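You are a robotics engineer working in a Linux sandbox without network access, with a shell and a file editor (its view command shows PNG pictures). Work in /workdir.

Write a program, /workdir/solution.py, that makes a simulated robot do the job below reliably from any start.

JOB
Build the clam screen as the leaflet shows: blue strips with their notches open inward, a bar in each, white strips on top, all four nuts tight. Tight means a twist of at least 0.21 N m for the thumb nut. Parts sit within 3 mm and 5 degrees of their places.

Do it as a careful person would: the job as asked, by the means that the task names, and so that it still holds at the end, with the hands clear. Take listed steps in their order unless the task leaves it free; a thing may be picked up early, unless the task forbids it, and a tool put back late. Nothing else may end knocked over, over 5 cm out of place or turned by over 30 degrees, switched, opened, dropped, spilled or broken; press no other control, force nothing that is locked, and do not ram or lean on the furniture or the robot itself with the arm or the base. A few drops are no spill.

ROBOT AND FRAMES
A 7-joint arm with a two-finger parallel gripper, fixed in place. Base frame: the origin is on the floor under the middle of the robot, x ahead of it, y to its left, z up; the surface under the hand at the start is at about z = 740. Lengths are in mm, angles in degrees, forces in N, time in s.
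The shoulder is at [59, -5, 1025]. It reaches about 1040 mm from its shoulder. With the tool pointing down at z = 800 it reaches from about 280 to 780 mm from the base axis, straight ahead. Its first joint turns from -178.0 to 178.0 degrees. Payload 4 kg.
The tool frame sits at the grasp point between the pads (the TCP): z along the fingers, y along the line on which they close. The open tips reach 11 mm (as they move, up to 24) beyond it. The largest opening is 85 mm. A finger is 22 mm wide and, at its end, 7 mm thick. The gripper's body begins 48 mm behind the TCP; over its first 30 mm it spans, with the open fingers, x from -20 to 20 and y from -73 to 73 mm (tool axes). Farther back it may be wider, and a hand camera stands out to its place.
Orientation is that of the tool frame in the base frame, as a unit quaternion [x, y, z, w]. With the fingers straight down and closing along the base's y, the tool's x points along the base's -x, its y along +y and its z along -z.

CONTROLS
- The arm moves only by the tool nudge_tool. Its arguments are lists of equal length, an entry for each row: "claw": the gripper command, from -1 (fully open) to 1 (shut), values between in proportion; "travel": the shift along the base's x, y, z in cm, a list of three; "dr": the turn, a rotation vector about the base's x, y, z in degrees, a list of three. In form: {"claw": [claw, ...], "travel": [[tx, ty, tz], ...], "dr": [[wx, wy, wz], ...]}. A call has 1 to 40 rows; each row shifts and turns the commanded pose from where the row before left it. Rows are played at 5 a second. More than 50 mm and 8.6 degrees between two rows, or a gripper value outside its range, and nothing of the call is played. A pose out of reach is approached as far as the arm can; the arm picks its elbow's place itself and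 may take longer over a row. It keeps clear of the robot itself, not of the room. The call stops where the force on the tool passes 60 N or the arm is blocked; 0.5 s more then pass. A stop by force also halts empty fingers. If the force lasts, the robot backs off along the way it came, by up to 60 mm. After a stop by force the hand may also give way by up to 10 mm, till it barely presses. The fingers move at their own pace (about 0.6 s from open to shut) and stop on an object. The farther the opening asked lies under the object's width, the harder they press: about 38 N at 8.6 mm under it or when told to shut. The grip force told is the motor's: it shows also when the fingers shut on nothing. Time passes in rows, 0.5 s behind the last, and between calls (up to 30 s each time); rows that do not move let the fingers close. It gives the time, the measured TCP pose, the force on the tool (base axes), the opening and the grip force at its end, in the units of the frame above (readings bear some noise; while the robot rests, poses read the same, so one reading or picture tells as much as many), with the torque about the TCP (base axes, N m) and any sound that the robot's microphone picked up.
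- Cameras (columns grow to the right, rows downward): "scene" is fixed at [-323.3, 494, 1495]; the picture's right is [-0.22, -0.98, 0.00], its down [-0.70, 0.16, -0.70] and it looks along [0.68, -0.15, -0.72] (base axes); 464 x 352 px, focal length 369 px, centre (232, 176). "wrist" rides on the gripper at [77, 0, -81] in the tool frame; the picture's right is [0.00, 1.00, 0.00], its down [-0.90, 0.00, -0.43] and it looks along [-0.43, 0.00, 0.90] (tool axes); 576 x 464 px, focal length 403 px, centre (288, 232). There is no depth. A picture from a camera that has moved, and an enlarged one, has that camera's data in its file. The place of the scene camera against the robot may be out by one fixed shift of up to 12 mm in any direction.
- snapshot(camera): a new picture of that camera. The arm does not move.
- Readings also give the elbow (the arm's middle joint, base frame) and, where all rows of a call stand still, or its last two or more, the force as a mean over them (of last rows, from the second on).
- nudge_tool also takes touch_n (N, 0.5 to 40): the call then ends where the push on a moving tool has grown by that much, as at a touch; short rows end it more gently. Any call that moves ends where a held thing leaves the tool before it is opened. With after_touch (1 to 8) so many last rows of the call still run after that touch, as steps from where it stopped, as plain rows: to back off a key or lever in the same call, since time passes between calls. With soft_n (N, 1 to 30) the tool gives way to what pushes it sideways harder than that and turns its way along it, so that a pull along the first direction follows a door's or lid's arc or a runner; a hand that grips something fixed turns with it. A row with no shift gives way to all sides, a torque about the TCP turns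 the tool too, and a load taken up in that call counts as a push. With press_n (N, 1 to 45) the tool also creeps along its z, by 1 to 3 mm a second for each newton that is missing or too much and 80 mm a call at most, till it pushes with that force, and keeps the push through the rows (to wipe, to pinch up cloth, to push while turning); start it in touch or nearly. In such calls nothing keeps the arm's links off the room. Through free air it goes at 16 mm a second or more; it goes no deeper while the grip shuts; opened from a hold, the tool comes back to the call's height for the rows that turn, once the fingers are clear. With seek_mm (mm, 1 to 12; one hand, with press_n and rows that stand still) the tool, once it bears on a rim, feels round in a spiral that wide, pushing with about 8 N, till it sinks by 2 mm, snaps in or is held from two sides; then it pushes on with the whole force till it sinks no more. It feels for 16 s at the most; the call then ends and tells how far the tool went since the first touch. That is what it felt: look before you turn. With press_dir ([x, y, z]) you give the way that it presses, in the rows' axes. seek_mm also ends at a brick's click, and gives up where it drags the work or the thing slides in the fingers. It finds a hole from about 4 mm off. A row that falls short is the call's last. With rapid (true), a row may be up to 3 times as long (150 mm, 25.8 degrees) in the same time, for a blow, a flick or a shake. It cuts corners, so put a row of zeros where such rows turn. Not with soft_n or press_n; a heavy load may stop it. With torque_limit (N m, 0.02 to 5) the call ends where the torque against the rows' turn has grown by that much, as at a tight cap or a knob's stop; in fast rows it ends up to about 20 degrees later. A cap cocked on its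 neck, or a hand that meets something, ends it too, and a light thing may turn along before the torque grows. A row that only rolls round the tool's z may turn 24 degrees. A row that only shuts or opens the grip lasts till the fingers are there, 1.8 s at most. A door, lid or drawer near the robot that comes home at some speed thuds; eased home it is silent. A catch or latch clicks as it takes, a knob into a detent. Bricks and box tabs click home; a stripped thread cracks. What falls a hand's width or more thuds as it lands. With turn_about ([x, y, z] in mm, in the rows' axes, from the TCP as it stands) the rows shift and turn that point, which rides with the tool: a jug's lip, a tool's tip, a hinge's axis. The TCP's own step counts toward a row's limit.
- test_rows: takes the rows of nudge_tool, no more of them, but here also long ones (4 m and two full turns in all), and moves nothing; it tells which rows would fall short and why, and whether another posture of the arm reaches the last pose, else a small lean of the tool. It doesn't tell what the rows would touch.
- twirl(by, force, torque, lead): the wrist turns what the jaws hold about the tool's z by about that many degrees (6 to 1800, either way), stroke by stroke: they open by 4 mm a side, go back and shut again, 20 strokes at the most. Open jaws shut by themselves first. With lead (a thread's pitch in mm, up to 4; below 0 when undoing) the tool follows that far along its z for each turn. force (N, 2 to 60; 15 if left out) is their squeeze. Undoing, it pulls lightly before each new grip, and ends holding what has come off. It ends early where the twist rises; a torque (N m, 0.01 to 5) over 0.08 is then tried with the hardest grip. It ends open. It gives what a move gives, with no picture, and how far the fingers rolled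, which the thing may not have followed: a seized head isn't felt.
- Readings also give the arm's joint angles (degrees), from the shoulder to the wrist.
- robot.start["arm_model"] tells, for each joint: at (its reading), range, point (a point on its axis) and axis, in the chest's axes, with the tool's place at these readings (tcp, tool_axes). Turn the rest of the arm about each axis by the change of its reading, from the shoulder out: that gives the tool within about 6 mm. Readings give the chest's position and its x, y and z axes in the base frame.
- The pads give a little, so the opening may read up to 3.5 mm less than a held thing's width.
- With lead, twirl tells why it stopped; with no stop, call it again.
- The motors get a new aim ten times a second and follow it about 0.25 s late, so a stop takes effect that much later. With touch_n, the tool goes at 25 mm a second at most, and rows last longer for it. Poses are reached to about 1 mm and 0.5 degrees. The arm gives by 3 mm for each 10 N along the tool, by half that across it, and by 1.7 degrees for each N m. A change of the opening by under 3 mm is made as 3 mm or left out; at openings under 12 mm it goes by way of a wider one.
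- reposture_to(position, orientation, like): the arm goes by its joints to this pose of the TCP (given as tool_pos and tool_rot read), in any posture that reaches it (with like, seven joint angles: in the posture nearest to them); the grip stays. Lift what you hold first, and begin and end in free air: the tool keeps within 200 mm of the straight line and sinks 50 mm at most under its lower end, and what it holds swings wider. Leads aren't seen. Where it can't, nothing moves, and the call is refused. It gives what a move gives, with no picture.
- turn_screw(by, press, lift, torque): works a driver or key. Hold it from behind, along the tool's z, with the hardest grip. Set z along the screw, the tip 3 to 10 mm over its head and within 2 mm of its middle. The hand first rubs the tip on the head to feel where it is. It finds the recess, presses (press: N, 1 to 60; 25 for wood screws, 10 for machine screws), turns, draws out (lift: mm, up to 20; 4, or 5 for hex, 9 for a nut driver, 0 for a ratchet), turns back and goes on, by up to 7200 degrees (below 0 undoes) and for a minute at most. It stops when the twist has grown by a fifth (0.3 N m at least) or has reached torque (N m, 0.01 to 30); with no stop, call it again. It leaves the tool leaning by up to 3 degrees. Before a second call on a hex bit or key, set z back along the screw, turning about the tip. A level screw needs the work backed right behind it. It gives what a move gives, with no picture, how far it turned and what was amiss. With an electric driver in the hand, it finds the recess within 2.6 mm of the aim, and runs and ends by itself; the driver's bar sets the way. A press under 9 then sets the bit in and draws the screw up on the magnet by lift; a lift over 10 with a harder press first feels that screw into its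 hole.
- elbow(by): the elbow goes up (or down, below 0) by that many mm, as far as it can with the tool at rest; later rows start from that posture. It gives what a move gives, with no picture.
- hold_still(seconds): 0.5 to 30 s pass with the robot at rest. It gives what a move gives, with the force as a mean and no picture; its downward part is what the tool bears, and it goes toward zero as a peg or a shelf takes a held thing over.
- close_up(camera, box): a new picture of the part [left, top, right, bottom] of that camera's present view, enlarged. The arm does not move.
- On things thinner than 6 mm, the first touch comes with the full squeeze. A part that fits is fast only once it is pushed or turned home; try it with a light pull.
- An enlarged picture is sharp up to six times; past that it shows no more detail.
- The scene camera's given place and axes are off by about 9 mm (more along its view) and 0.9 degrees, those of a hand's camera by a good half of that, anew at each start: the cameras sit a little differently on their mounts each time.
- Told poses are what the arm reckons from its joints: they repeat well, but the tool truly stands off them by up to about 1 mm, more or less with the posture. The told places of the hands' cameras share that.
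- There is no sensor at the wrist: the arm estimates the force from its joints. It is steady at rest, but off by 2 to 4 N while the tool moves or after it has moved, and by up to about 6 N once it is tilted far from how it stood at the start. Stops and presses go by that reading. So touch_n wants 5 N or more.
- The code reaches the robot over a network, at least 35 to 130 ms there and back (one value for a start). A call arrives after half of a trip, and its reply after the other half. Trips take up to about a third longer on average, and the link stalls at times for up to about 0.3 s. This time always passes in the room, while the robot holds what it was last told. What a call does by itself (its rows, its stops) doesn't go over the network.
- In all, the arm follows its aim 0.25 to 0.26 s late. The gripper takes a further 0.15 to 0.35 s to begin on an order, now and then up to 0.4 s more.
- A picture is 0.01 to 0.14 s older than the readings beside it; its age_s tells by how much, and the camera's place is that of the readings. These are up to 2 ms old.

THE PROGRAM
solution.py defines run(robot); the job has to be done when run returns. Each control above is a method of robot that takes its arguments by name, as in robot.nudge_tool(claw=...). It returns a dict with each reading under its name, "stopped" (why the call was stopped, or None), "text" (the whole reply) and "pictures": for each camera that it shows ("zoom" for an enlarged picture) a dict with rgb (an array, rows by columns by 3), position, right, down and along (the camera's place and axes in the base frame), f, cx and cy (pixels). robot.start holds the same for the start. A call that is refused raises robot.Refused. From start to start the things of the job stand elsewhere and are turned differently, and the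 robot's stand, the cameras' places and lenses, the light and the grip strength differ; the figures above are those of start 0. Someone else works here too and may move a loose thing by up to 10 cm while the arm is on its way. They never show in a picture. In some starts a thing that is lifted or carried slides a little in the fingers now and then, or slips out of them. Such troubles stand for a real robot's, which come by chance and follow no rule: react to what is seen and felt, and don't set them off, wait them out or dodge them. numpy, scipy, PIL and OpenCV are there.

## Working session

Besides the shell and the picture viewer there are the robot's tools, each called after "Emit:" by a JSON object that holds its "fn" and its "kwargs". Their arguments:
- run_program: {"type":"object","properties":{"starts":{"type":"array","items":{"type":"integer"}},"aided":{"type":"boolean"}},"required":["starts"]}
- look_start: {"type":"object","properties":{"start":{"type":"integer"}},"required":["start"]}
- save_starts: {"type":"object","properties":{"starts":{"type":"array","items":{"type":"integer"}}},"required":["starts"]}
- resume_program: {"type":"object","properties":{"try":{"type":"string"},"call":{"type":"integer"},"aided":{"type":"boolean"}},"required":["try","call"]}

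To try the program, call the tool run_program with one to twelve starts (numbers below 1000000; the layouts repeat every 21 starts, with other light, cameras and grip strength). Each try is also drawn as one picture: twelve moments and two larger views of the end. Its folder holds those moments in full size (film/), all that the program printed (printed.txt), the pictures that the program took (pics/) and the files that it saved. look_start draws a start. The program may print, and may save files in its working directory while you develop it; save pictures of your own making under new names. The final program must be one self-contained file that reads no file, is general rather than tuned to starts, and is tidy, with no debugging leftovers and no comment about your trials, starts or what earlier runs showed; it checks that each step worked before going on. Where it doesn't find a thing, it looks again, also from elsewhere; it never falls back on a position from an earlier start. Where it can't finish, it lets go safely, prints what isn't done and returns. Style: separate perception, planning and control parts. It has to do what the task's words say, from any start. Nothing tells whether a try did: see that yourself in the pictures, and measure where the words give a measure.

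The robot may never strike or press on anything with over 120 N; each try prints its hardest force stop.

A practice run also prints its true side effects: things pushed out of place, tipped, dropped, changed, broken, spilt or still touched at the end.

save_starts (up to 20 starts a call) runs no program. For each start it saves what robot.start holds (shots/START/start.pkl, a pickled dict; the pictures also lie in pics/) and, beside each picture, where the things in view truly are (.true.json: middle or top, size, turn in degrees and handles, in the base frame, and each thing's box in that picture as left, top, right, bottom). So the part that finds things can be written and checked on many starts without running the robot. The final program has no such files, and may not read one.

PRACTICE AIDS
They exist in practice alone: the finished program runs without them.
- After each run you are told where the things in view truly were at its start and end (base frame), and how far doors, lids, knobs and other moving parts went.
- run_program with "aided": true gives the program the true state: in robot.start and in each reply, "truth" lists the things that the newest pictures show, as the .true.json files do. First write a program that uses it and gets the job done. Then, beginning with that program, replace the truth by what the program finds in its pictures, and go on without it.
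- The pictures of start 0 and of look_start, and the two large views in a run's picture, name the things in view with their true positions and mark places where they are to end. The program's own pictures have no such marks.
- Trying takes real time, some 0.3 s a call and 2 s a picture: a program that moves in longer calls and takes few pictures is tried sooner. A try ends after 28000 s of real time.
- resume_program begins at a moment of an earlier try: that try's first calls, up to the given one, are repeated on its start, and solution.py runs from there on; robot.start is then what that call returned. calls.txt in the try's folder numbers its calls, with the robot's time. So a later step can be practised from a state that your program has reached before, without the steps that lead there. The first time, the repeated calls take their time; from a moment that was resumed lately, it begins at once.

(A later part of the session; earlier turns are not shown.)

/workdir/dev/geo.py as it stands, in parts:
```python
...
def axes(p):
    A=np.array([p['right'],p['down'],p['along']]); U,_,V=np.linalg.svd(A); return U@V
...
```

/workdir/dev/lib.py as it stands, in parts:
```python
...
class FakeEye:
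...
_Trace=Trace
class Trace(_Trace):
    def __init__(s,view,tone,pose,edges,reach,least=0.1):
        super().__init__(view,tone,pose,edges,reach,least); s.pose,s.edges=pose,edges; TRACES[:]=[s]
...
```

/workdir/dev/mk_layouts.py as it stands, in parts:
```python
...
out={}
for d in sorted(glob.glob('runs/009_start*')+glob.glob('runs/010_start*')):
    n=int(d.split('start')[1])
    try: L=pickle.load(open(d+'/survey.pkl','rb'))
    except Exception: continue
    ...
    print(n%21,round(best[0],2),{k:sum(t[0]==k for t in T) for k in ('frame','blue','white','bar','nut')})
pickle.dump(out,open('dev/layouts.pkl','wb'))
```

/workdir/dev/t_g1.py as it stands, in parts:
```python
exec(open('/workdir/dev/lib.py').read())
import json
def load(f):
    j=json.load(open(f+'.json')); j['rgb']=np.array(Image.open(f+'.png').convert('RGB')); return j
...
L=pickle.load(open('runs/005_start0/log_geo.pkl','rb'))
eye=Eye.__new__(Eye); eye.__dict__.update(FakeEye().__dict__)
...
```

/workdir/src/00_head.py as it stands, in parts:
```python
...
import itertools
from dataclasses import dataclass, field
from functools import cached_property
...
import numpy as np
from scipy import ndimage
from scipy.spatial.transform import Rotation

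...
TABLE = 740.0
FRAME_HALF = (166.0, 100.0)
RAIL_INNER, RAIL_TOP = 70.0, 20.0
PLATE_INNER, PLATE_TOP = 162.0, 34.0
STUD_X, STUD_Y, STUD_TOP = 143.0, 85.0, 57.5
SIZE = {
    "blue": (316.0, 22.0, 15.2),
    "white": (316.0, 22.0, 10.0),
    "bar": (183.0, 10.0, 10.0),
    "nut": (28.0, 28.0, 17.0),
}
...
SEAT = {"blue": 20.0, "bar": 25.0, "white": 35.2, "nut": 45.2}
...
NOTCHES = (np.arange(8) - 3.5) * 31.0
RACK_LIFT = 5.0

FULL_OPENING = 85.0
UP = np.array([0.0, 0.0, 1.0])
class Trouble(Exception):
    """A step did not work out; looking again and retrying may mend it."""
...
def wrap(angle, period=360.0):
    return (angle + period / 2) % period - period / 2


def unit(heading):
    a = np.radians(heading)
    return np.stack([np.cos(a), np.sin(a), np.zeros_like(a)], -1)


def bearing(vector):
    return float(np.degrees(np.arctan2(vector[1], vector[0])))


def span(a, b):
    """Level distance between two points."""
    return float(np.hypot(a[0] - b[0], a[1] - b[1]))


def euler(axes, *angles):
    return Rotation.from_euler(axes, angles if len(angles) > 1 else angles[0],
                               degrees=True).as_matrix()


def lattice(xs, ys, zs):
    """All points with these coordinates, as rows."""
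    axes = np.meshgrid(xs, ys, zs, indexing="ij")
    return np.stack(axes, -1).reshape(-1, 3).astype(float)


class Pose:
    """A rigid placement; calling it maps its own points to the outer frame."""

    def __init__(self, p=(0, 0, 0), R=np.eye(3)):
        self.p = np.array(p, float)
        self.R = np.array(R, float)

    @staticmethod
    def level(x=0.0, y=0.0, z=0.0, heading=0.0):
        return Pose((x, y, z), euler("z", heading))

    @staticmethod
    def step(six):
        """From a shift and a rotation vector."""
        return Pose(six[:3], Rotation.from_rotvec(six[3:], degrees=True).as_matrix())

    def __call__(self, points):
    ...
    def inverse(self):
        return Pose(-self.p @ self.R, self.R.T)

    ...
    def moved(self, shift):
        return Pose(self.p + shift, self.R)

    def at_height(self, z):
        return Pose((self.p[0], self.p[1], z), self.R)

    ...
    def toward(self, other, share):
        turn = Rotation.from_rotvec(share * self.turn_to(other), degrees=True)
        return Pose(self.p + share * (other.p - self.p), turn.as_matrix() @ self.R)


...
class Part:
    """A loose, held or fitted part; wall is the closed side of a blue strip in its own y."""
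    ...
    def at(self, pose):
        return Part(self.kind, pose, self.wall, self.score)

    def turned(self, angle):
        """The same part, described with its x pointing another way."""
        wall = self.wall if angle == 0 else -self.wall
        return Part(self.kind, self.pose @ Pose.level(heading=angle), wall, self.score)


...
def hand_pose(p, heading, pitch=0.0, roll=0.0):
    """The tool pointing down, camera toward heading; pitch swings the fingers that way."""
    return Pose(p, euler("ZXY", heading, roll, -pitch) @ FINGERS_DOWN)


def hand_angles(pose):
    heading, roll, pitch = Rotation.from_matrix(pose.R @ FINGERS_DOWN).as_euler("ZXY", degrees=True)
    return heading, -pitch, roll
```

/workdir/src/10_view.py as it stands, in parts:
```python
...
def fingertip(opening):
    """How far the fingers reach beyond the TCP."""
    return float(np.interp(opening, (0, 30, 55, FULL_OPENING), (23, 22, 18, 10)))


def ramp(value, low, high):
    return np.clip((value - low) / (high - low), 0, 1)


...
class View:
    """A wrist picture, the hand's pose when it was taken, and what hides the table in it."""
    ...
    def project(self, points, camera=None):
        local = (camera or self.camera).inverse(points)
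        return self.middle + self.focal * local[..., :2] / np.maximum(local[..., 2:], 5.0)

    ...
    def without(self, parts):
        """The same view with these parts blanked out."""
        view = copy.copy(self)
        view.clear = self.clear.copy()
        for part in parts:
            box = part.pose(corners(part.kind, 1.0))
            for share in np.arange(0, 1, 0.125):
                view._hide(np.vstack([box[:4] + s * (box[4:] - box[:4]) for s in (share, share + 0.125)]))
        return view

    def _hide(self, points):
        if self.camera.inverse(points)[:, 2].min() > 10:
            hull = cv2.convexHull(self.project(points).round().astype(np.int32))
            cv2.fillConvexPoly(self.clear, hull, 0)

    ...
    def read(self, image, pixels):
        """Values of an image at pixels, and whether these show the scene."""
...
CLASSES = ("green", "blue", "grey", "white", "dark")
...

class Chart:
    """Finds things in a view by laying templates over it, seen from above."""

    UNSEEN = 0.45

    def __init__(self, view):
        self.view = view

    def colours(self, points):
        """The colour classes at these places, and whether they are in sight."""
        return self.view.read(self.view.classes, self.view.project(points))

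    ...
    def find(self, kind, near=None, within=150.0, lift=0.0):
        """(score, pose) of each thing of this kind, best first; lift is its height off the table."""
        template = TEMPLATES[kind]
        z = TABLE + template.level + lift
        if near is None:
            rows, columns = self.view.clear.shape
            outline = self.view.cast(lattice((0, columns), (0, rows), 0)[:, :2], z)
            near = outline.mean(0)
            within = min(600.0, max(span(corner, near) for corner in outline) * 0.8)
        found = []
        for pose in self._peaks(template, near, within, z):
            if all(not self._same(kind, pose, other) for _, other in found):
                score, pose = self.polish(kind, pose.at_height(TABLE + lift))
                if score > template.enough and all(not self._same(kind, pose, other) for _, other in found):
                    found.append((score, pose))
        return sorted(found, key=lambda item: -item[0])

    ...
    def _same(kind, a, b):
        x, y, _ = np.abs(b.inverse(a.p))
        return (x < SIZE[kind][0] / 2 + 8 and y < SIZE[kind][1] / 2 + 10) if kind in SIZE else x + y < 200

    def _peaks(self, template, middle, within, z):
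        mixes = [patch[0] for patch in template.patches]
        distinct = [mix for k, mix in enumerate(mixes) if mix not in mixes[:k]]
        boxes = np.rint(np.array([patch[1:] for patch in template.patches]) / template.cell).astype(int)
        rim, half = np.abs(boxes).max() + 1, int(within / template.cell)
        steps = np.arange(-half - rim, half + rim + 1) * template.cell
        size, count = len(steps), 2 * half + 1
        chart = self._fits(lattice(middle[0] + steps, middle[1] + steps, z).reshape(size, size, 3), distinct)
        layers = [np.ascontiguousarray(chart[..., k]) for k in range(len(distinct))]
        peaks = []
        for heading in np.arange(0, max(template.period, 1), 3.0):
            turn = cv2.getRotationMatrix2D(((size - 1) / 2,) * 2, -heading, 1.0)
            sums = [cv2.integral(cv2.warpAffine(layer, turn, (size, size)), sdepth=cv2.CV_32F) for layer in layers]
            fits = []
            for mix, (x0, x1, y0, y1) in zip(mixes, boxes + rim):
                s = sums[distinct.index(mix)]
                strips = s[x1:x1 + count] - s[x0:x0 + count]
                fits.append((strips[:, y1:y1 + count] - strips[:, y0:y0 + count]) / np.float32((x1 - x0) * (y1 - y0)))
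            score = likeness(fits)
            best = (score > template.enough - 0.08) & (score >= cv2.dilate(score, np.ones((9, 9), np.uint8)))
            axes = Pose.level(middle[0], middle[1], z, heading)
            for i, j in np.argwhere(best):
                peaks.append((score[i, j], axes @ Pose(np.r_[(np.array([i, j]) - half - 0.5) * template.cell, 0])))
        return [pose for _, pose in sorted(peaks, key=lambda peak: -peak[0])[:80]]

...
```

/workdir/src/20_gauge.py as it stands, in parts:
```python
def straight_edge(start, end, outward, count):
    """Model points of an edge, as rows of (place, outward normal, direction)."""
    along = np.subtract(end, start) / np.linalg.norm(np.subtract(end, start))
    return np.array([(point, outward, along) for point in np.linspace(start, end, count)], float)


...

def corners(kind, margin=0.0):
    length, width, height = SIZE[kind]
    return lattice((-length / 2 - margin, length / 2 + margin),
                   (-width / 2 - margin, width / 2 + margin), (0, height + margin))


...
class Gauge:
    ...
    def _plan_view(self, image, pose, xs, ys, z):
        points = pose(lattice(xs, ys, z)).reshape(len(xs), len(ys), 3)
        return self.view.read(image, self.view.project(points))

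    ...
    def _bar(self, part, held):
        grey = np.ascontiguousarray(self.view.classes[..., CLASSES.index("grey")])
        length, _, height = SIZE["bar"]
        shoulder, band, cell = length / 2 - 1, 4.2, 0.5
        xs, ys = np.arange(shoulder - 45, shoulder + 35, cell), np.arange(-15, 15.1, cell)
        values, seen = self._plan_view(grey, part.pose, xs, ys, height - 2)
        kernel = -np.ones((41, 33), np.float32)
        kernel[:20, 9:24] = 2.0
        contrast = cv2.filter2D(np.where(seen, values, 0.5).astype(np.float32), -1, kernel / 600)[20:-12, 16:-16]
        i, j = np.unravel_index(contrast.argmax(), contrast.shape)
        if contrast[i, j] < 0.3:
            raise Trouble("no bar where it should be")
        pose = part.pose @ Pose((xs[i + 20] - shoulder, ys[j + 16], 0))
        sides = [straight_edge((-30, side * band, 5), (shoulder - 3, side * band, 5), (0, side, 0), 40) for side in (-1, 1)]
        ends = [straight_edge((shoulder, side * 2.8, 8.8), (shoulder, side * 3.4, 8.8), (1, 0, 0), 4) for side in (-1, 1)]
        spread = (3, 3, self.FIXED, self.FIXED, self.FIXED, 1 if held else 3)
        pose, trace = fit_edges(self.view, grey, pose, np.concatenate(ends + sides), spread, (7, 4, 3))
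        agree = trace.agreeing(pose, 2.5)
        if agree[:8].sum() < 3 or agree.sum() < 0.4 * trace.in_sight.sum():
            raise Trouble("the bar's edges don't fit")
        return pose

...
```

View /tmp/b.png

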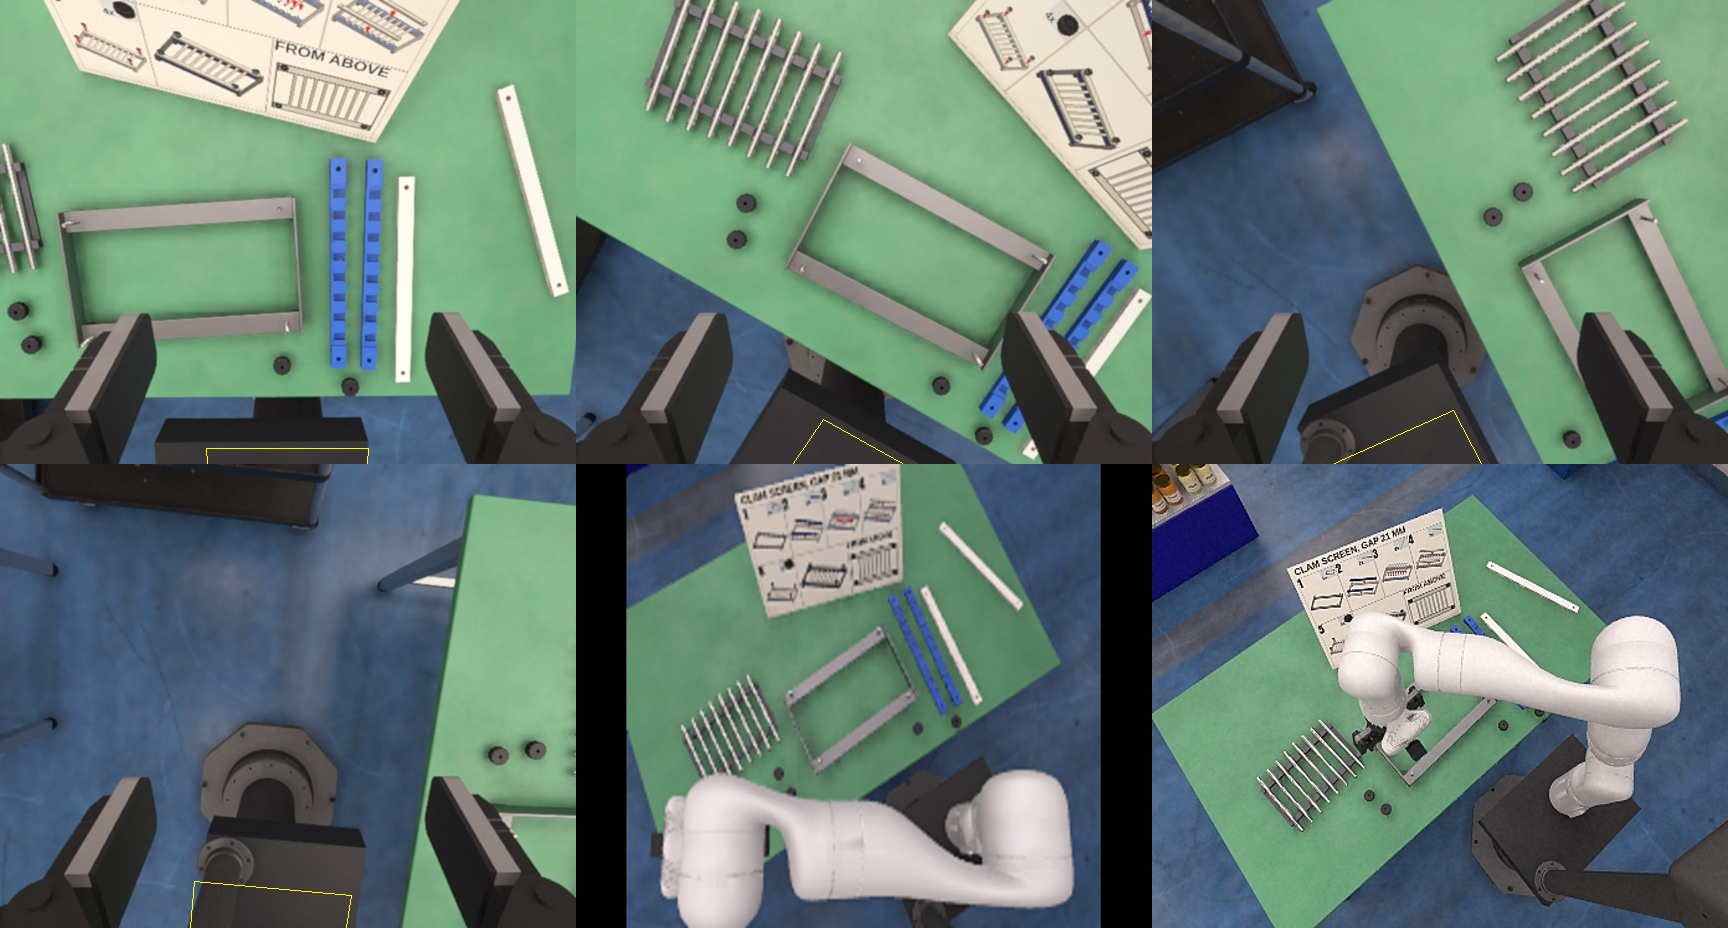

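```bash
cd /workdir && python3 - <<'EOF'
import re
h=open('src/00_head.py').read()
h=h.replace("from scipy import ndimage\n","from scipy.spatial import ConvexHull\n").replace("dataclass, field","dataclass")
h=h.replace("RACK_LIFT = 5.0\n","RACK_LIFT, RACK_RAIL = 5.0, 56.0\nNUT_ENTRY, THREAD = 6.0, 1.0\nLEAFLET_HALF, LEAFLET_DEPTH, LEAFLET_TOP = 215.0, 157.0, 267.0\n")
h=h.replace('''    def turned(self, angle):
        """The same part, described with its x pointing another way."""
        wall = self.wall if angle == 0 else -self.wall
        return Part(self.kind, self.pose @ Pose.level(heading=angle), wall, self.score)
''','''    def within(self, outer):
        return self.at(outer @ self.pose)

    def turned(self, angle):
        """The same part, described with its x pointing another way."""
        wall = self.wall if angle == 0 else -self.wall
        return Part(self.kind, self.pose @ Pose.level(heading=angle), wall, self.score)

    def outline(self, margin=0.0, count=9):
        """Points along the four long edges of its box."""
        length, width, height = SIZE[self.kind]
        return self.pose(lattice(np.linspace(-1, 1, count) * (length / 2 + margin),
                                 (-width / 2 - margin, width / 2 + margin), (0, height + margin)))
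''')
open('src/00_head.py','w').write(h)

v=open('src/10_view.py').read()
v=v.replace('''            box = part.pose(corners(part.kind, 1.0))
            for share in np.arange(0, 1, 0.125):
                view._hide(np.vstack([box[:4] + s * (box[4:] - box[:4]) for s in (share, share + 0.125)]))
        return view
''','''            outline = part.outline(1.0)
            for k in range(0, len(outline) - 4, 4):
                view._hide(outline[k:k + 8])
        return view

    def shows(self, points):
        return bool(self.read(self.clear, self.project(points))[1].all())
''')
v=v.replace("self._same(kind, pose, other)","same_place(kind, pose, other)")
a=v.index("    @staticmethod\n    def _same"); b=v.index("    def _peaks")
v=v[:a]+'''    def share(self, name, points):
        """How much of these places has the named colour."""
        classes, seen = self.colours(points)
        return float(classes[seen, CLASSES.index(name)].mean()) if seen.any() else 0.0

'''+v[b:]
v=v.replace('''class Chart:''','''def same_place(kind, a, b):
    x, y, _ = np.abs(b.inverse(a.p))
    return (x < SIZE[kind][0] / 2 + 8 and y < SIZE[kind][1] / 2 + 10) if kind in SIZE else x + y < 200


class Chart:''')
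open('src/10_view.py','w').write(v)

g=open('src/20_gauge.py').read()
a=g.index('def corners'); b=g.index('class Trace')
g=g[:a]+g[b:]
a=g.index("        shoulder, band, cell = length"); b=g.index("        sides = [straight_edge((-30")
g=g[:a]+'''        shoulder, band, cell = length / 2 - 1, 4.2, 0.5
        xs, ys = np.arange(shoulder - 50, shoulder + 30, cell), np.arange(-15, 15.1, cell)
        values, seen = self._plan_view(grey, part.pose, xs, ys, height - 2)
        across = np.convolve(values[:60].mean(0), np.r_[-np.ones(8), np.ones(17), -np.ones(8)], "valid")
        middle = across.argmax() + 16
        beyond = np.convolve((values[:, middle - 4:middle + 5].mean(1) < 0.5) & seen[:, middle], np.ones(4), "valid") == 4
        if not beyond.any() or beyond.argmax() < 30:
            raise Trouble("no bar end where it should be")
        pose = part.pose @ Pose((xs[beyond.argmax()] - length / 2, ys[middle], 0))
'''+g[b:]
g=g.rstrip('\n')+'''


class Scene:
    """What is known of the things on the table; fitted parts are kept in the frame's axes."""

    def __init__(self):
        self.frame = self.leaflet = self.table = None
        self.loose, self.fitted = [], []

    @property
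    def covers(self):
        return [part.within(self.frame) for part in self.fitted]

    def of_kind(self, kind):
        return [part for part in self.loose if part.kind == kind]

    def inset(self, points):
        """How far inside the table's edge these points lie."""
        return -(np.asarray(points)[..., :2] @ self.table[:, :2].T + self.table[:, 2]).max(-1)

    def note_table(self, views):
        grid = lattice(np.arange(-500, 1400, 10), np.arange(-1000, 1400, 10), TABLE)
        green = np.zeros(len(grid), bool)
        for view in views:
            classes, seen = Chart(view).colours(grid.reshape(190, -1, 3))
            solid = cv2.erode((seen & (classes[..., 0] > 0.9)).astype(np.uint8), np.ones((2, 2), np.uint8))
            green |= solid.ravel() > 0
        _, labels = cv2.connectedComponents(green.reshape(190, -1).astype(np.uint8))
        largest = np.bincount(labels.ravel())[1:].argmax() + 1
        self.table = ConvexHull(grid[labels.ravel() == largest, :2]).equations

    def note_parts(self, view, kinds=tuple(SIZE)):
        """Renews the loose parts from a view; returns those that it shows whole."""
        view = view.without(self.covers)
        chart, whole = Chart(view), []
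        for kind in kinds:
            self.loose = [part for part in self.loose if part.kind != kind or not view.shows(part.outline(4))]
            for score, pose in chart.find(kind):
                twins = [part for part in self.of_kind(kind) if same_place(kind, part.pose, pose)]
                part = Part(kind, pose, 0, score)
                if kind == "bar" and chart.share("grey", pose(lattice((-RACK_RAIL, RACK_RAIL), (-11, 11), 10))) > 0.6:
                    part.pose = pose.moved(RACK_LIFT * UP)
                shown = view.shows(part.outline(4))
                if self._plausible(pose.p) and (shown or all(score > twin.score for twin in twins)):
                    self.loose = [other for other in self.loose if other not in twins] + [part]
                    whole += [part] * shown
        return whole

    def _plausible(self, point):
        x, y, _ = self.leaflet.inverse(point)
        return self.inset(point) > -15 and (x < 0 or abs(y) > LEAFLET_HALF + 0.2 * x)


'''
open('src/20_gauge.py','w').write(g)
EOF
cat > src/30_plan.py <<'EOF'
# ------------------------------------------------------------------ planning

TRANSIT = TABLE + 105.0
HOVER = 26.0
OPENINGS = {"blue": (40, 34, 30), "white": (40, 34, 30), "bar": (24, 20), "nut": (44, 38)}
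MARKS = {"blue": (STUD_X, 15.2), "white": (STUD_X, 10.0), "bar": (91.5, 10.0)}
TIP_HEIGHT = {"blue": 2.7, "white": 2.5, "bar": -0.7, "nut": 5.5}

SURVEY = ([(azimuth, 560, 1290, 0, 34, 0) for azimuth in (96, 68, 40, 12, -16, -44)]
          + [(azimuth, 455, 1200, 0, 8, 0) for azimuth in (-40, -6, 28, 62, 96)])


def seats():
    """All places to fill, in the frame's axes and in the leaflet's order."""
    rails = [Part(kind, Pose((0, side * STUD_Y, SEAT[kind])), side * (kind == "blue"))
             for kind in ("blue", "white") for side in (1, -1)]
    bars = [Part("bar", Pose.level(x, 0, SEAT["bar"], 90)) for x in NOTCHES]
    nuts = [Part("nut", Pose((x * STUD_X, y * STUD_Y, STUD_TOP - NUT_ENTRY)))
            for x, y in ((1, 1), (-1, -1), (-1, 1), (1, -1))]
    return rails[:2] + bars + rails[2:] + nuts


def beside(seat):
    """Where a held part waits so that one picture shows both it and the frame, in the frame's axes."""
    inward = -np.sign(seat.pose.p[1]) * np.array([0.0, 1.0, 0.0])
    shift = {"bar": (25, 0), "nut": (-40, 0)}.get(seat.kind, (25, 45))
    return seat.pose.moved(shift[0] * seat.pose.R[:, 0] + shift[1] * inward).at_height(STUD_TOP + 12)


def finger_points(opening):
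    inner, tip = opening / 2, fingertip(opening)
    levels = ((tip, 0), (tip, 7), (tip / 2, 10), (0, 0), (-8, 14), (-16, 23), (-25, 32), (-36, 36))
    return np.vstack([lattice((-11, 0, 11), (-inner - y, inner + y), z) for z, y in levels])


HAND_BODY = np.vstack([
    lattice((-20, 20), np.linspace(-73, 73, 7), (-48, -78)),
    lattice((55, 80, 102), (-25, 0, 25), (-68, -112)),
    *[50 * unit(np.arange(0.0, 360.0, 30.0)) - depth * UP for depth in (100, 160, 220, 300)]])


@dataclass
class Box:
    pose: Pose
    low: tuple
    high: tuple

    def distance(self, points):
        local = self.pose.inverse(points)
        gap = np.maximum(self.low - local, local - self.high)
        return float((np.linalg.norm(np.maximum(gap, 0), axis=-1) + np.minimum(gap.max(-1), 0)).min())


def part_box(part):
    length, width, height = SIZE[part.kind]
    return Box(part.pose, (-length / 2, -width / 2, 0), (length / 2, width / 2, height))


def frame_boxes(frame):
    boxes = []
    for half in (frame, frame @ Pose.level(heading=180)):
        boxes += [Box(half, (-FRAME_HALF[0], RAIL_INNER, 0), (*FRAME_HALF, RAIL_TOP)),
                  Box(half, (PLATE_INNER, -FRAME_HALF[1], 0), (*FRAME_HALF, PLATE_TOP))]
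        boxes += [Box(half @ Pose((x, STUD_Y, 0)), (-4, -4, 0), (4, 4, STUD_TOP)) for x in (-STUD_X, STUD_X)]
    return boxes


def leaflet_boxes(leaflet):
    board = leaflet @ Pose(R=euler("y", np.degrees(np.arctan2(LEAFLET_DEPTH, LEAFLET_TOP))))
    return [Box(board, (0, -LEAFLET_HALF, 0), (80, LEAFLET_HALF, np.hypot(LEAFLET_DEPTH, LEAFLET_TOP))),
            Box(leaflet, (0, -LEAFLET_HALF, 0), (LEAFLET_DEPTH + 20, LEAFLET_HALF, 12))]


ROBOT_BASE = Box(Pose(), (-200, -80, 0), (125, 240, 1100))


@dataclass
class Grasp:
    """How to take a part and where it then goes; pick and hold are the tool in the part's axes."""
    part: Part
    pick: Pose
    hold: Pose
    opening: float
    seat: Part


class Reach:
    """What the arm can do, from its link lengths, with the elbow up."""

    def __init__(self, start):
        model = start["arm_model"]
        points = np.array(model["point"] + [model["tcp"]]) + start["chest position"]
        self.shoulder = np.r_[points[0, :2], points[1, 2]]
        self.upper, self.fore, self.hand = np.linalg.norm(points[[3, 5, 7]] - points[[1, 3, 5]], axis=1)

    def azimuth(self, point):
        return bearing(point - self.shoulder)

    def effort(self, tool):
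        """How awkward a pose is: 0 when easy, infinite when out of reach."""
        wrist = tool((0, 0, -self.hand)) - self.shoulder
        distance, radial = np.linalg.norm(wrist), unit(bearing(wrist))
        slack = self.upper + self.fore - distance
        if slack < 12 or distance < 280:
            return np.inf
        rise = np.arcsin(wrist[2] / distance) + np.arccos(
            (self.upper ** 2 + distance ** 2 - self.fore ** 2) / (2 * self.upper * distance))
        forearm = wrist - self.upper * (np.cos(rise) * radial + np.sin(rise) * UP)
        bend = np.degrees(np.arctan2(forearm @ radial, -forearm[2]) - np.arctan2(tool.R[:, 2] @ radial, -tool.R[2, 2]))
        if np.degrees(rise) > 80 or not 8 < bend < 108:
            return np.inf
        twist = abs(wrap(tool.heading - bearing(wrist)))
        return float(2 * ramp(slack, 35, 12) + 2 * ramp(distance, 310, 280) + 2 * ramp(bend, 20, 8)
                     + twist / 300 + 2 * ramp(twist, 140, 180))

    def stance(self, tool, twist_near=0.0):
        """(azimuth, radius, height, twist, pitch, roll) of a pose."""
        azimuth = self.azimuth(tool.p)
        heading, pitch, roll = hand_angles(tool)
        twist = twist_near + wrap(heading - azimuth - twist_near)
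        return np.array([azimuth, span(tool.p, self.shoulder), tool.p[2], twist, pitch, roll])

    def pose(self, stance):
        azimuth, radius, height, twist, pitch, roll = stance
        return hand_pose(self.shoulder + radius * unit(azimuth), azimuth + twist, pitch, roll).at_height(height)


class Planner:
    """Chooses viewpoints, grasps, routes and resting places that are in reach and clear."""

    def __init__(self, scene, eye, reach):
        self.scene, self.eye, self.reach = scene, eye, reach

    def obstacles(self, but=None):
        scene, boxes = self.scene, [ROBOT_BASE]
        if scene.leaflet:
            boxes += leaflet_boxes(scene.leaflet)
        if scene.frame:
            boxes += frame_boxes(scene.frame) + [part_box(part) for part in scene.covers]
        return boxes + [part_box(part) for part in scene.loose if part is not but]

    def clearance(self, tools, opening, held=None, but=None, boxes=None):
        own = np.vstack([HAND_BODY, finger_points(opening)] + ([held.outline(count=21)] if held else []))
        points = np.vstack([tool(own) for tool in tools])
        return min(box.distance(points) for box in boxes or self.obstacles(but))

    # routes

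    def route(self, start, wrist_angle, goal, opening, held):
        """Poses from start to goal: up to carrying height, round the robot, and down."""
        a = self.reach.stance(start, wrist_angle)
        b = self.reach.stance(goal, a[3])
        if abs(b[3]) > 185:
            b = self.reach.stance(goal)
        first, last = (np.r_[s[:2], max(s[2], TRANSIT), s[3:]] for s in (a, b))
        wanted = min(12.0, self.clearance([self.reach.pose(s) for s in (first, last)], opening, held) - 1)
        best = None
        for via in self._detours(first, last):
            poses = self._through([first, *via, last])
            merit = self.clearance(poses, opening, held)
            merit -= 100 * np.mean([np.isinf(self.reach.effort(pose)) for pose in poses[1:]])
            if best is None or merit > best[0]:
                best = merit, via
            if merit >= wanted:
                break
        return self._through([a, first, *best[1], last, b])[1:]

    @staticmethod
    def _detours(first, last):
        yield []
        for height, radius in ((0, 520), (0, 450), (0, 380), (0, 600), (TABLE + 200, 480), (TABLE + 330, 520)):
            out, back = (np.r_[s[0], radius, max(s[2], height), s[3:]] for s in (first, last))
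            yield [out, back]
            yield [out, np.r_[out[:3], back[3:]], back]
            yield [out, np.r_[back[:3], out[3:]], back]

    def _through(self, stances):
        poses = [self.reach.pose(stances[0])]
        for a, b in zip(stances, stances[1:]):
            azimuth, radius, height, twist, pitch, roll = b - a
            length = np.linalg.norm((np.radians(azimuth) * max(a[1], b[1]), radius, height))
            count = int(np.ceil(max(length / 42, np.hypot(azimuth + twist, np.hypot(pitch, roll)) / 7.5) - 1e-3))
            poses += [self.reach.pose(a + (b - a) * k / count) for k in range(1, count + 1)]
        return poses

    # viewpoints

    def viewpoint(self, points, distance, heading, across=None, held=None):
        """A pose that shows these points, with little turning from heading; across asks for a slanted view."""
        middle, options = (points.min(0) + points.max(0)) / 2, []
        for turn, pitch in itertools.product(range(-180, 180, 20), range(-25, 46, 10)):
            hand = hand_pose((0, 0, 0), heading + turn, pitch)
            camera = hand @ self.eye.mount
            ray = camera.R @ (0, -0.19, 0.98)
            if held and abs(pitch - hand_angles(held.pose.inverse)[1]) > 5:
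                continue
            slant = np.hypot(*ray[:2]) if across is None else 4 * abs(abs(ray @ across) - 0.42)
            for farther in (1.0, 1.2, 1.45):
                tool = hand.moved(middle - farther * distance * ray - camera.p)
                local = (tool @ self.eye.mount).inverse(points)
                right, down = (local[:, :2] / local[:, 2:]).T
                if np.abs(right).max() < 0.62 and -0.52 < down.min() and down.max() < 0.15:
                    options.append((self.reach.effort(tool) + 3 * slant + 2 * farther + abs(turn) / 120, tool))
                    break
        for cost, tool in sorted(options, key=lambda option: option[0]):
            if cost < np.inf and self.clearance([tool], FULL_OPENING, held) > 20:
                return tool
        raise Trouble("there is no place to look from")

    # grasps

    def tool_on(self, part, pitch, roll, opening):
        """The tool in a part's axes: the tips low on it, and its hole or end in the camera's sight."""
        hand = hand_pose((0, 0, 0), 0, pitch, roll)
        tip = hand((0, 0, fingertip(SIZE[part.kind][1])))
        lowest = hand(finger_points(opening))[:, 2].min()
        floor = 1.5 - (RACK_LIFT if part.pose.p[2] > TABLE + 1 and part.kind == "bar" else 0)
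        z = max(TIP_HEIGHT[part.kind] - tip[2] - (part.kind == "nut") * 0.15 * abs(pitch), floor - lowest)
        pad = hand((0, 0, (z - SIZE[part.kind][2] * 0.6) / -hand.R[2, 2]))
        if part.kind == "nut":
            return hand.moved((-pad[0], -pad[1], z))
        mark_x, mark_z = MARKS[part.kind]
        camera = hand @ self.eye.mount
        ray = camera.R @ (0, -0.42, 1)
        sighted = camera.p + ray * (camera.p[2] + z - mark_z) / -ray[2]
        farthest = 26.0 if part.kind == "bar" else 95.0
        return hand.moved((min(mark_x - sighted[0], farthest - pad[0]), -pad[1], z))

    def grasp(self, parts, seat=None):
        """The easiest way to take one of these parts such that it can then go to this seat."""
        kind, options = parts[0].kind, []
        turns = range(0, 360, 30) if kind == "nut" else (0, 180)
        rolls = {"bar": (0, -8, 8, -15, 15), "nut": (0,)}.get(kind, (0, -7, 7))
        for pitch in (0, -7, 7, -14, 14, -20, 20):
            hold = self.tool_on(parts[0], pitch, 0, OPENINGS[kind][0])
            ways = [(self._seat_effort(way, hold), way) for way in map(seat.turned, turns)] if seat else [(0, None)]
            for part, turn, roll in itertools.product(parts, turns, rolls):
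                turned = part.turned(turn)
                cost, way = min((item for item in ways if not (seat and turned.wall) or item[1].wall == turned.wall),
                                key=lambda item: item[0])
                if cost < np.inf:
                    tool = turned.pose @ self.tool_on(part, pitch, roll, OPENINGS[kind][0])
                    cost += (abs(pitch) / 7) ** 1.5 / 2 + abs(roll) / (10 if kind == "bar" else 2.5)
                    cost += max(self.reach.effort(tool), self.reach.effort(tool.at_height(TRANSIT)))
                    options.append((cost, part, turned, pitch, roll, way))
        options = sorted((option for option in options if option[0] < np.inf), key=lambda option: option[0])
        for margin in (3.0, 1.0):
            for _, part, turned, pitch, roll, way in options[:120]:
                for opening in OPENINGS[kind]:
                    pick = self.tool_on(part, pitch, roll, opening)
                    tool = turned.pose @ pick
                    if self.clearance([tool, tool.moved(8 * UP), tool.moved(HOVER * UP)], opening, but=part) > margin:
                        return part, Grasp(turned, pick, self.tool_on(part, pitch, 0, opening), opening, way)
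        raise Trouble(f"found no way to take the {kind}")

    def _seat_effort(self, seat, hold):
        frame = self.scene.frame
        tools = [frame @ seat.pose @ hold, frame @ beside(seat) @ hold]
        if self.clearance(tools, OPENINGS[seat.kind][0], boxes=leaflet_boxes(self.scene.leaflet)) < 8:
            return np.inf
        return max(self.reach.effort(tool) for tool in tools + [tools[0].at_height(TRANSIT)])

    # moving the frame, and things out of its way

    def workable(self, frame, spare=0.0):
        """Whether the upright hand can turn right round over each stud."""
        for stud in frame(lattice((-STUD_X, STUD_X), (-STUD_Y, STUD_Y), SEAT["nut"] + 28)):
            outward = unit(self.reach.azimuth(stud))
            for shift in (spare * outward + 30 * UP, -spare * outward):
                if np.isinf(self.reach.effort(hand_pose(stud + shift, bearing(outward)))):
                    return False
            sweep = stud + 106 * unit(np.arange(0.0, 360.0, 10.0)) + 68 * UP
            if leaflet_boxes(self.scene.leaflet)[0].distance(sweep) < 8 + spare:
                return False
        return True

    def frame_move(self):
        """The nearest workable place for the frame, and the nuts that lie in the way to it."""
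        frame, best = self.scene.frame, None
        steps = lattice(np.arange(-200, 201, 8), np.arange(-200, 201, 8), np.arange(-27, 28, 3))
        costs = np.hypot(np.hypot(steps[:, 0], steps[:, 1]), 2.5 * steps[:, 2])
        for k in np.argsort(costs):
            if best and costs[k] > best[0]:
                break
            goal = Pose.level(*(frame.p[:2] + steps[k, :2]), TABLE, frame.heading + steps[k, 2])
            corners = goal(lattice((-FRAME_HALF[0], FRAME_HALF[0]), (-FRAME_HALF[1], FRAME_HALF[1]), 0))
            near_enough = max(span(corner, self.reach.shoulder) for corner in corners) < self.reach.upper + self.reach.fore
            if near_enough and self.scene.inset(corners).min() > 5 and self.workable(goal, 8.0):
                blocking = self.in_the_way(goal)
                if all(part.kind == "nut" for part in blocking) and (not best or costs[k] + 40 * len(blocking) < best[0]):
                    best = costs[k] + 40 * len(blocking), goal, blocking
        if not best:
            raise Trouble("found no place for the frame within reach")
        return best[1:]

    def in_the_way(self, goal):
        """The loose parts that the frame would crowd on its way to goal."""
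        frame = self.scene.frame
        areas = [Box(frame.toward(goal, share), (-FRAME_HALF[0], -FRAME_HALF[1], -50), (*FRAME_HALF, 50))
                 for share in np.linspace(0, 1, 5)]
        blocking = []
        for part in self.scene.loose:
            gaps = [area.distance(part.outline()) for area in areas]
            if min(gaps) < min(gaps[0] - 2, 40 if part.kind == "bar" else 24):
                blocking.append(part)
        return blocking

    def rail_hold(self, goal):
        """The tool, in the frame's axes, for drawing the frame to goal by a rail."""
        frame, options = self.scene.frame, []
        for x, y, heading in itertools.product((0, -40, 40, -80, 80), (-STUD_Y, STUD_Y), (0, 180)):
            hold = hand_pose((x, y, 30), heading)
            tools = [frame @ hold, goal @ hold]
            if self.clearance(tools[:1], 46) > 3:
                options.append((max(self.reach.effort(tool.at_height(TRANSIT)) for tool in tools) + abs(x) / 40, hold))
        cost, hold = min(options, key=lambda option: option[0], default=(np.inf, None))
        if np.isinf(cost):
            raise Trouble("can't get hold of the frame")
        return hold

    def free_spot(self, held, frame):
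        """A tool pose that sets the held part down on bare table, clear of this place of the frame too."""
        boxes = self.obstacles() + [Box(pose, (-FRAME_HALF[0], -FRAME_HALF[1], 0), (*FRAME_HALF, 50))
                                    for pose in (frame, self.scene.frame)]
        options = []
        for azimuth, radius, twist in itertools.product(range(-50, 101, 3), range(340, 700, 25), (0, 45, -45, 90, -90)):
            place = Pose.level(*(self.reach.shoulder + radius * unit(azimuth))[:2], TABLE, azimuth + twist)
            outline = held.at(place).outline()
            if self.scene.inset(outline).min() > 25:
                room = min(box.distance(outline) for box in boxes)
                tool = place @ held.pose.inverse
                if room > 22:
                    options.append((self.reach.effort(tool.at_height(TRANSIT)) + self.reach.effort(tool)
                                    - min(room, 60) / 10 + span(place.p, frame.p) / 300, tool))
        for cost, tool in sorted(options, key=lambda option: option[0]):
            if cost < np.inf and self.clearance([tool], OPENINGS[held.kind][0]) > 8:
                return tool
        raise Trouble("found no free spot on the table")


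EOF
cat > dev/t_plan.py <<'EOF'
exec(open('/workdir/dev/lib.py').read())
LAY=pickle.load(open('dev/layouts.pkl','rb')); start=pickle.load(open('shots/0/start.pkl','rb'))
reach=Reach(start); print(reach.shoulder,reach.upper,reach.fore,reach.hand,[reach.effort(reach.pose(s)) for s in SURVEY])
for d in sorted(glob.glob('runs/009_start*')+glob.glob('runs/010_start*')):
    n=int(d.split('start')[1])%21
    if n not in LAY or (len(sys.argv)>1 and str(n) not in sys.argv[1:]): continue
    l=LAY[n]; L=pickle.load(open(d+'/survey.pkl','rb')); eye=FakeEye(); V=[View(x['pic'],eye,None,85) for x in L[1:]]
    sc=Scene(); sc.note_table(V); sc.leaflet=max((f for v in V for f in Chart(v).find('leaflet')),key=lambda f:f[0])[1]
    for k,c,y in l['things']:
        if k=='frame': sc.frame=Pose.level(*c[:2],740,y)
        else: sc.loose.append(Part(k,Pose.level(*c[:2],745 if k=='bar' else 740,y),1 if k=='blue' else 0))
    pl=Planner(sc,eye,reach); t=time.process_time(); out=[]
    if not pl.workable(sc.frame):
        goal,bl=pl.frame_move(); out.append(f'drag {span(goal.p,sc.frame.p):.0f} {wrap(goal.heading-sc.frame.heading):.0f} nuts {len(bl)} t{time.process_time()-t:.1f}')
        for b in bl:
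            p,g=pl.grasp([b]); sc.loose.remove(b); held=g.part.at(g.hold.inverse); tool=pl.free_spot(held,goal); sc.loose.append(held.within(tool)); out.append(str(sc.loose[-1].pose.p[:2].round()))
        pl.rail_hold(goal); sc.frame=goal
    for seat in seats():
        try:
            p,g=pl.grasp(sc.of_kind(seat.kind),seat); pl.viewpoint(p.outline(10),300,0)
            sc.loose.remove(p); a=g.part.pose@g.pick; b=sc.frame@beside(g.seat)@g.hold; held=g.part.at(g.hold.inverse)
            R=pl.route(a,wrap(a.heading-reach.azimuth(a.p)),b,22,held); c=pl.clearance([r for r in R if r.p[2]>TRANSIT-1],22,held)
            pl.viewpoint(seat.within(sc.frame).outline(10),260,b.heading,(sc.frame@seat.pose).R[:,1])
            _,pi,ro=hand_angles(g.pick); out.append(f'{seat.kind[0]}{pi+0.01:.0f}'+(f'/{ro:.0f}' if abs(ro)>1 else '')+(f'o{g.opening}' if g.opening!=OPENINGS[seat.kind][0] else '')+(f'c{c:.0f}' if c<10 else '')+('!' if any(np.isinf(reach.effort(r)) for r in R) else ''))
        except (Trouble,IndexError) as e: out.append(f'[{seat.kind}: {str(e)[:14]}]')
        sc.fitted.append(seat)
    print(n,' '.join(out),f't{time.process_time()-t:.0f}',flush=True)
EOF
python3 dev/t_g1.py | tail -10; python3 dev/t_plan.py
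```

```text
052 [23.39 -1.83 45.  ] [0.33 0.   0.  ]
055 [23.41 -0.32 22.  ] [ 0.45  0.   -0.  ]
058 [23.36 -0.2  22.  ] [ 0.37 -0.   -0.  ]
066 [22.27 -0.57 22.  ] [0.82 0.   0.  ]
068 [22.52 -0.43 22.  ] [0.53 0.   0.  ]
082 [ 0.5  0.3 55. ] [ 0. -0.  0.]
086 [ 0.16 -0.17 28.  ] [-0. -0.  0.]
088 [ 0.14 -0.17 28.  ] [-0. -0.  0.]
092 [ 0.17 -0.08 28.  ] [ 0. -0.  0.]
094 [ 0.08 -0.09 28.  ] [ 0. -0.  0.]
[  60.1    0.  1024.7] 420.7913734857217 314.45985435346114 309.5002746363889 [0.0, 0.0, 0.0, 0.0, 0.0, 0.0, 0.0, 0.0, 0.0, 0.0, 0.0]
0 b0 b0 b0 b0o20 b0o20 b0 b0o20 b0 b7 b7 w0 w-14 n0 n0 n0 n0 t2
1 b0 b7 b0 b0 b0o20 b0 b0o20 b-7 b0/-8 b-7/-8 w0 w-14 n0 n0 n0 n0 t2
2 b0 b0 b0 b0 b0 b0o20 b0 b0 b0 b0 w0 w0 n0 n-7 n-7 [nut: list index out] t2
3 b0 b0 b0 b0o20 b0 b0o20 b0 b0 b0o20 b0 w0 w0 n0 n0 n-7 [nut: list index out] t2
4 b7 b7o34 b0o20 b0 b0 b0 b-7 b-7/-8 b0/-15 b-7/-15 w0 w7 n0 n0 n0 [nut: list index out] t2
5 b0 b0 b7o20 b7o20 b7o20 b7 b7 b7/8 b14o20 b14 w0 w0 n7 n0 n7 [nut: list index out] t2
6 drag 136 12 nuts 3 t3.4 [695.  78.] [ 84. 690.] [750.  12.] b0 b-14 b0o20 b0 b0o20 b0 b0 b0 b0o20 b7 w-20 w-20 n7 n0 n0 [nut: list index out] t7
7 b0 b0 b0 b0 b0o20 b0 b0o20 b-7o20 b0 b-7/-8 w0 w0 n0 n0 n-14 n-14 t2
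8 drag 29 21 nuts 0 t0.2 b0 b0 b0o20 b0 b0 b0 b0o20 b0/8 b-7/-8 b0/-15 w0 w0 n7 n0 n7 [nut: list index out] t2
9 b0 b0 b0 b0o20 b0o20 b0 b0 b0o20 b0o20 b7 w0 w0 n0 n0 n0 [nut: list index out] t2
10 b0 b0 b0 b0 b0o20 b0 b0 b0 b0o20 b7 w0 w0 n0 n0 n0 n-7 t2
11 b0 b0 b0o20 b0 b7o20 b7o20 b-7o20 b-7 b-14o20 b-7/-8 w0 w0 n0 n0 n0 [nut: list index out] t2
12 b0 b0 b0o20 b0 b0 b0 b0o20 b0 b0 b0 w0 w0 n0 n-7 n-7 [nut: list index out] t2
13 b0 b0 b0o20 b0 b0 b0o20 b0 b0o20 b0 b0 w0 w0 n0o38 n0 n0 [nut: list index out] t2
14 b0 b0 b0o20 b0 b0o20 b0 b0o20 b7 b-7 b-7 w0 w0 n0 n0 n0 n-7 t2
15 b0 b0 b0 b7 b7 b-7o20 b7/8 b-14 b-14 b-7/-15 w0 w0 n0 n0 n0 n0 t2
16 b0o34 b0 b0 b0o20 b0 b0o20 b0 b0 b-7 b0/-8 w0 w0 n0 n0 n0 [nut: list index out] t2
17 drag 62 -15 nuts 0 t0.2 b7 b0 b7o20 b7 b7 b7o20 b7o20 b7 b14o20 b14 w0 w0 n7 n0 n7 [nut: list index out] t2
19 drag 33 6 nuts 0 t0.0 b0 b0 b7 b7o20 b7o20 b7 b7/8 b-7o20 b-14 b14 w0 w14 n0 n7 n0 [nut: list index out] t2
```

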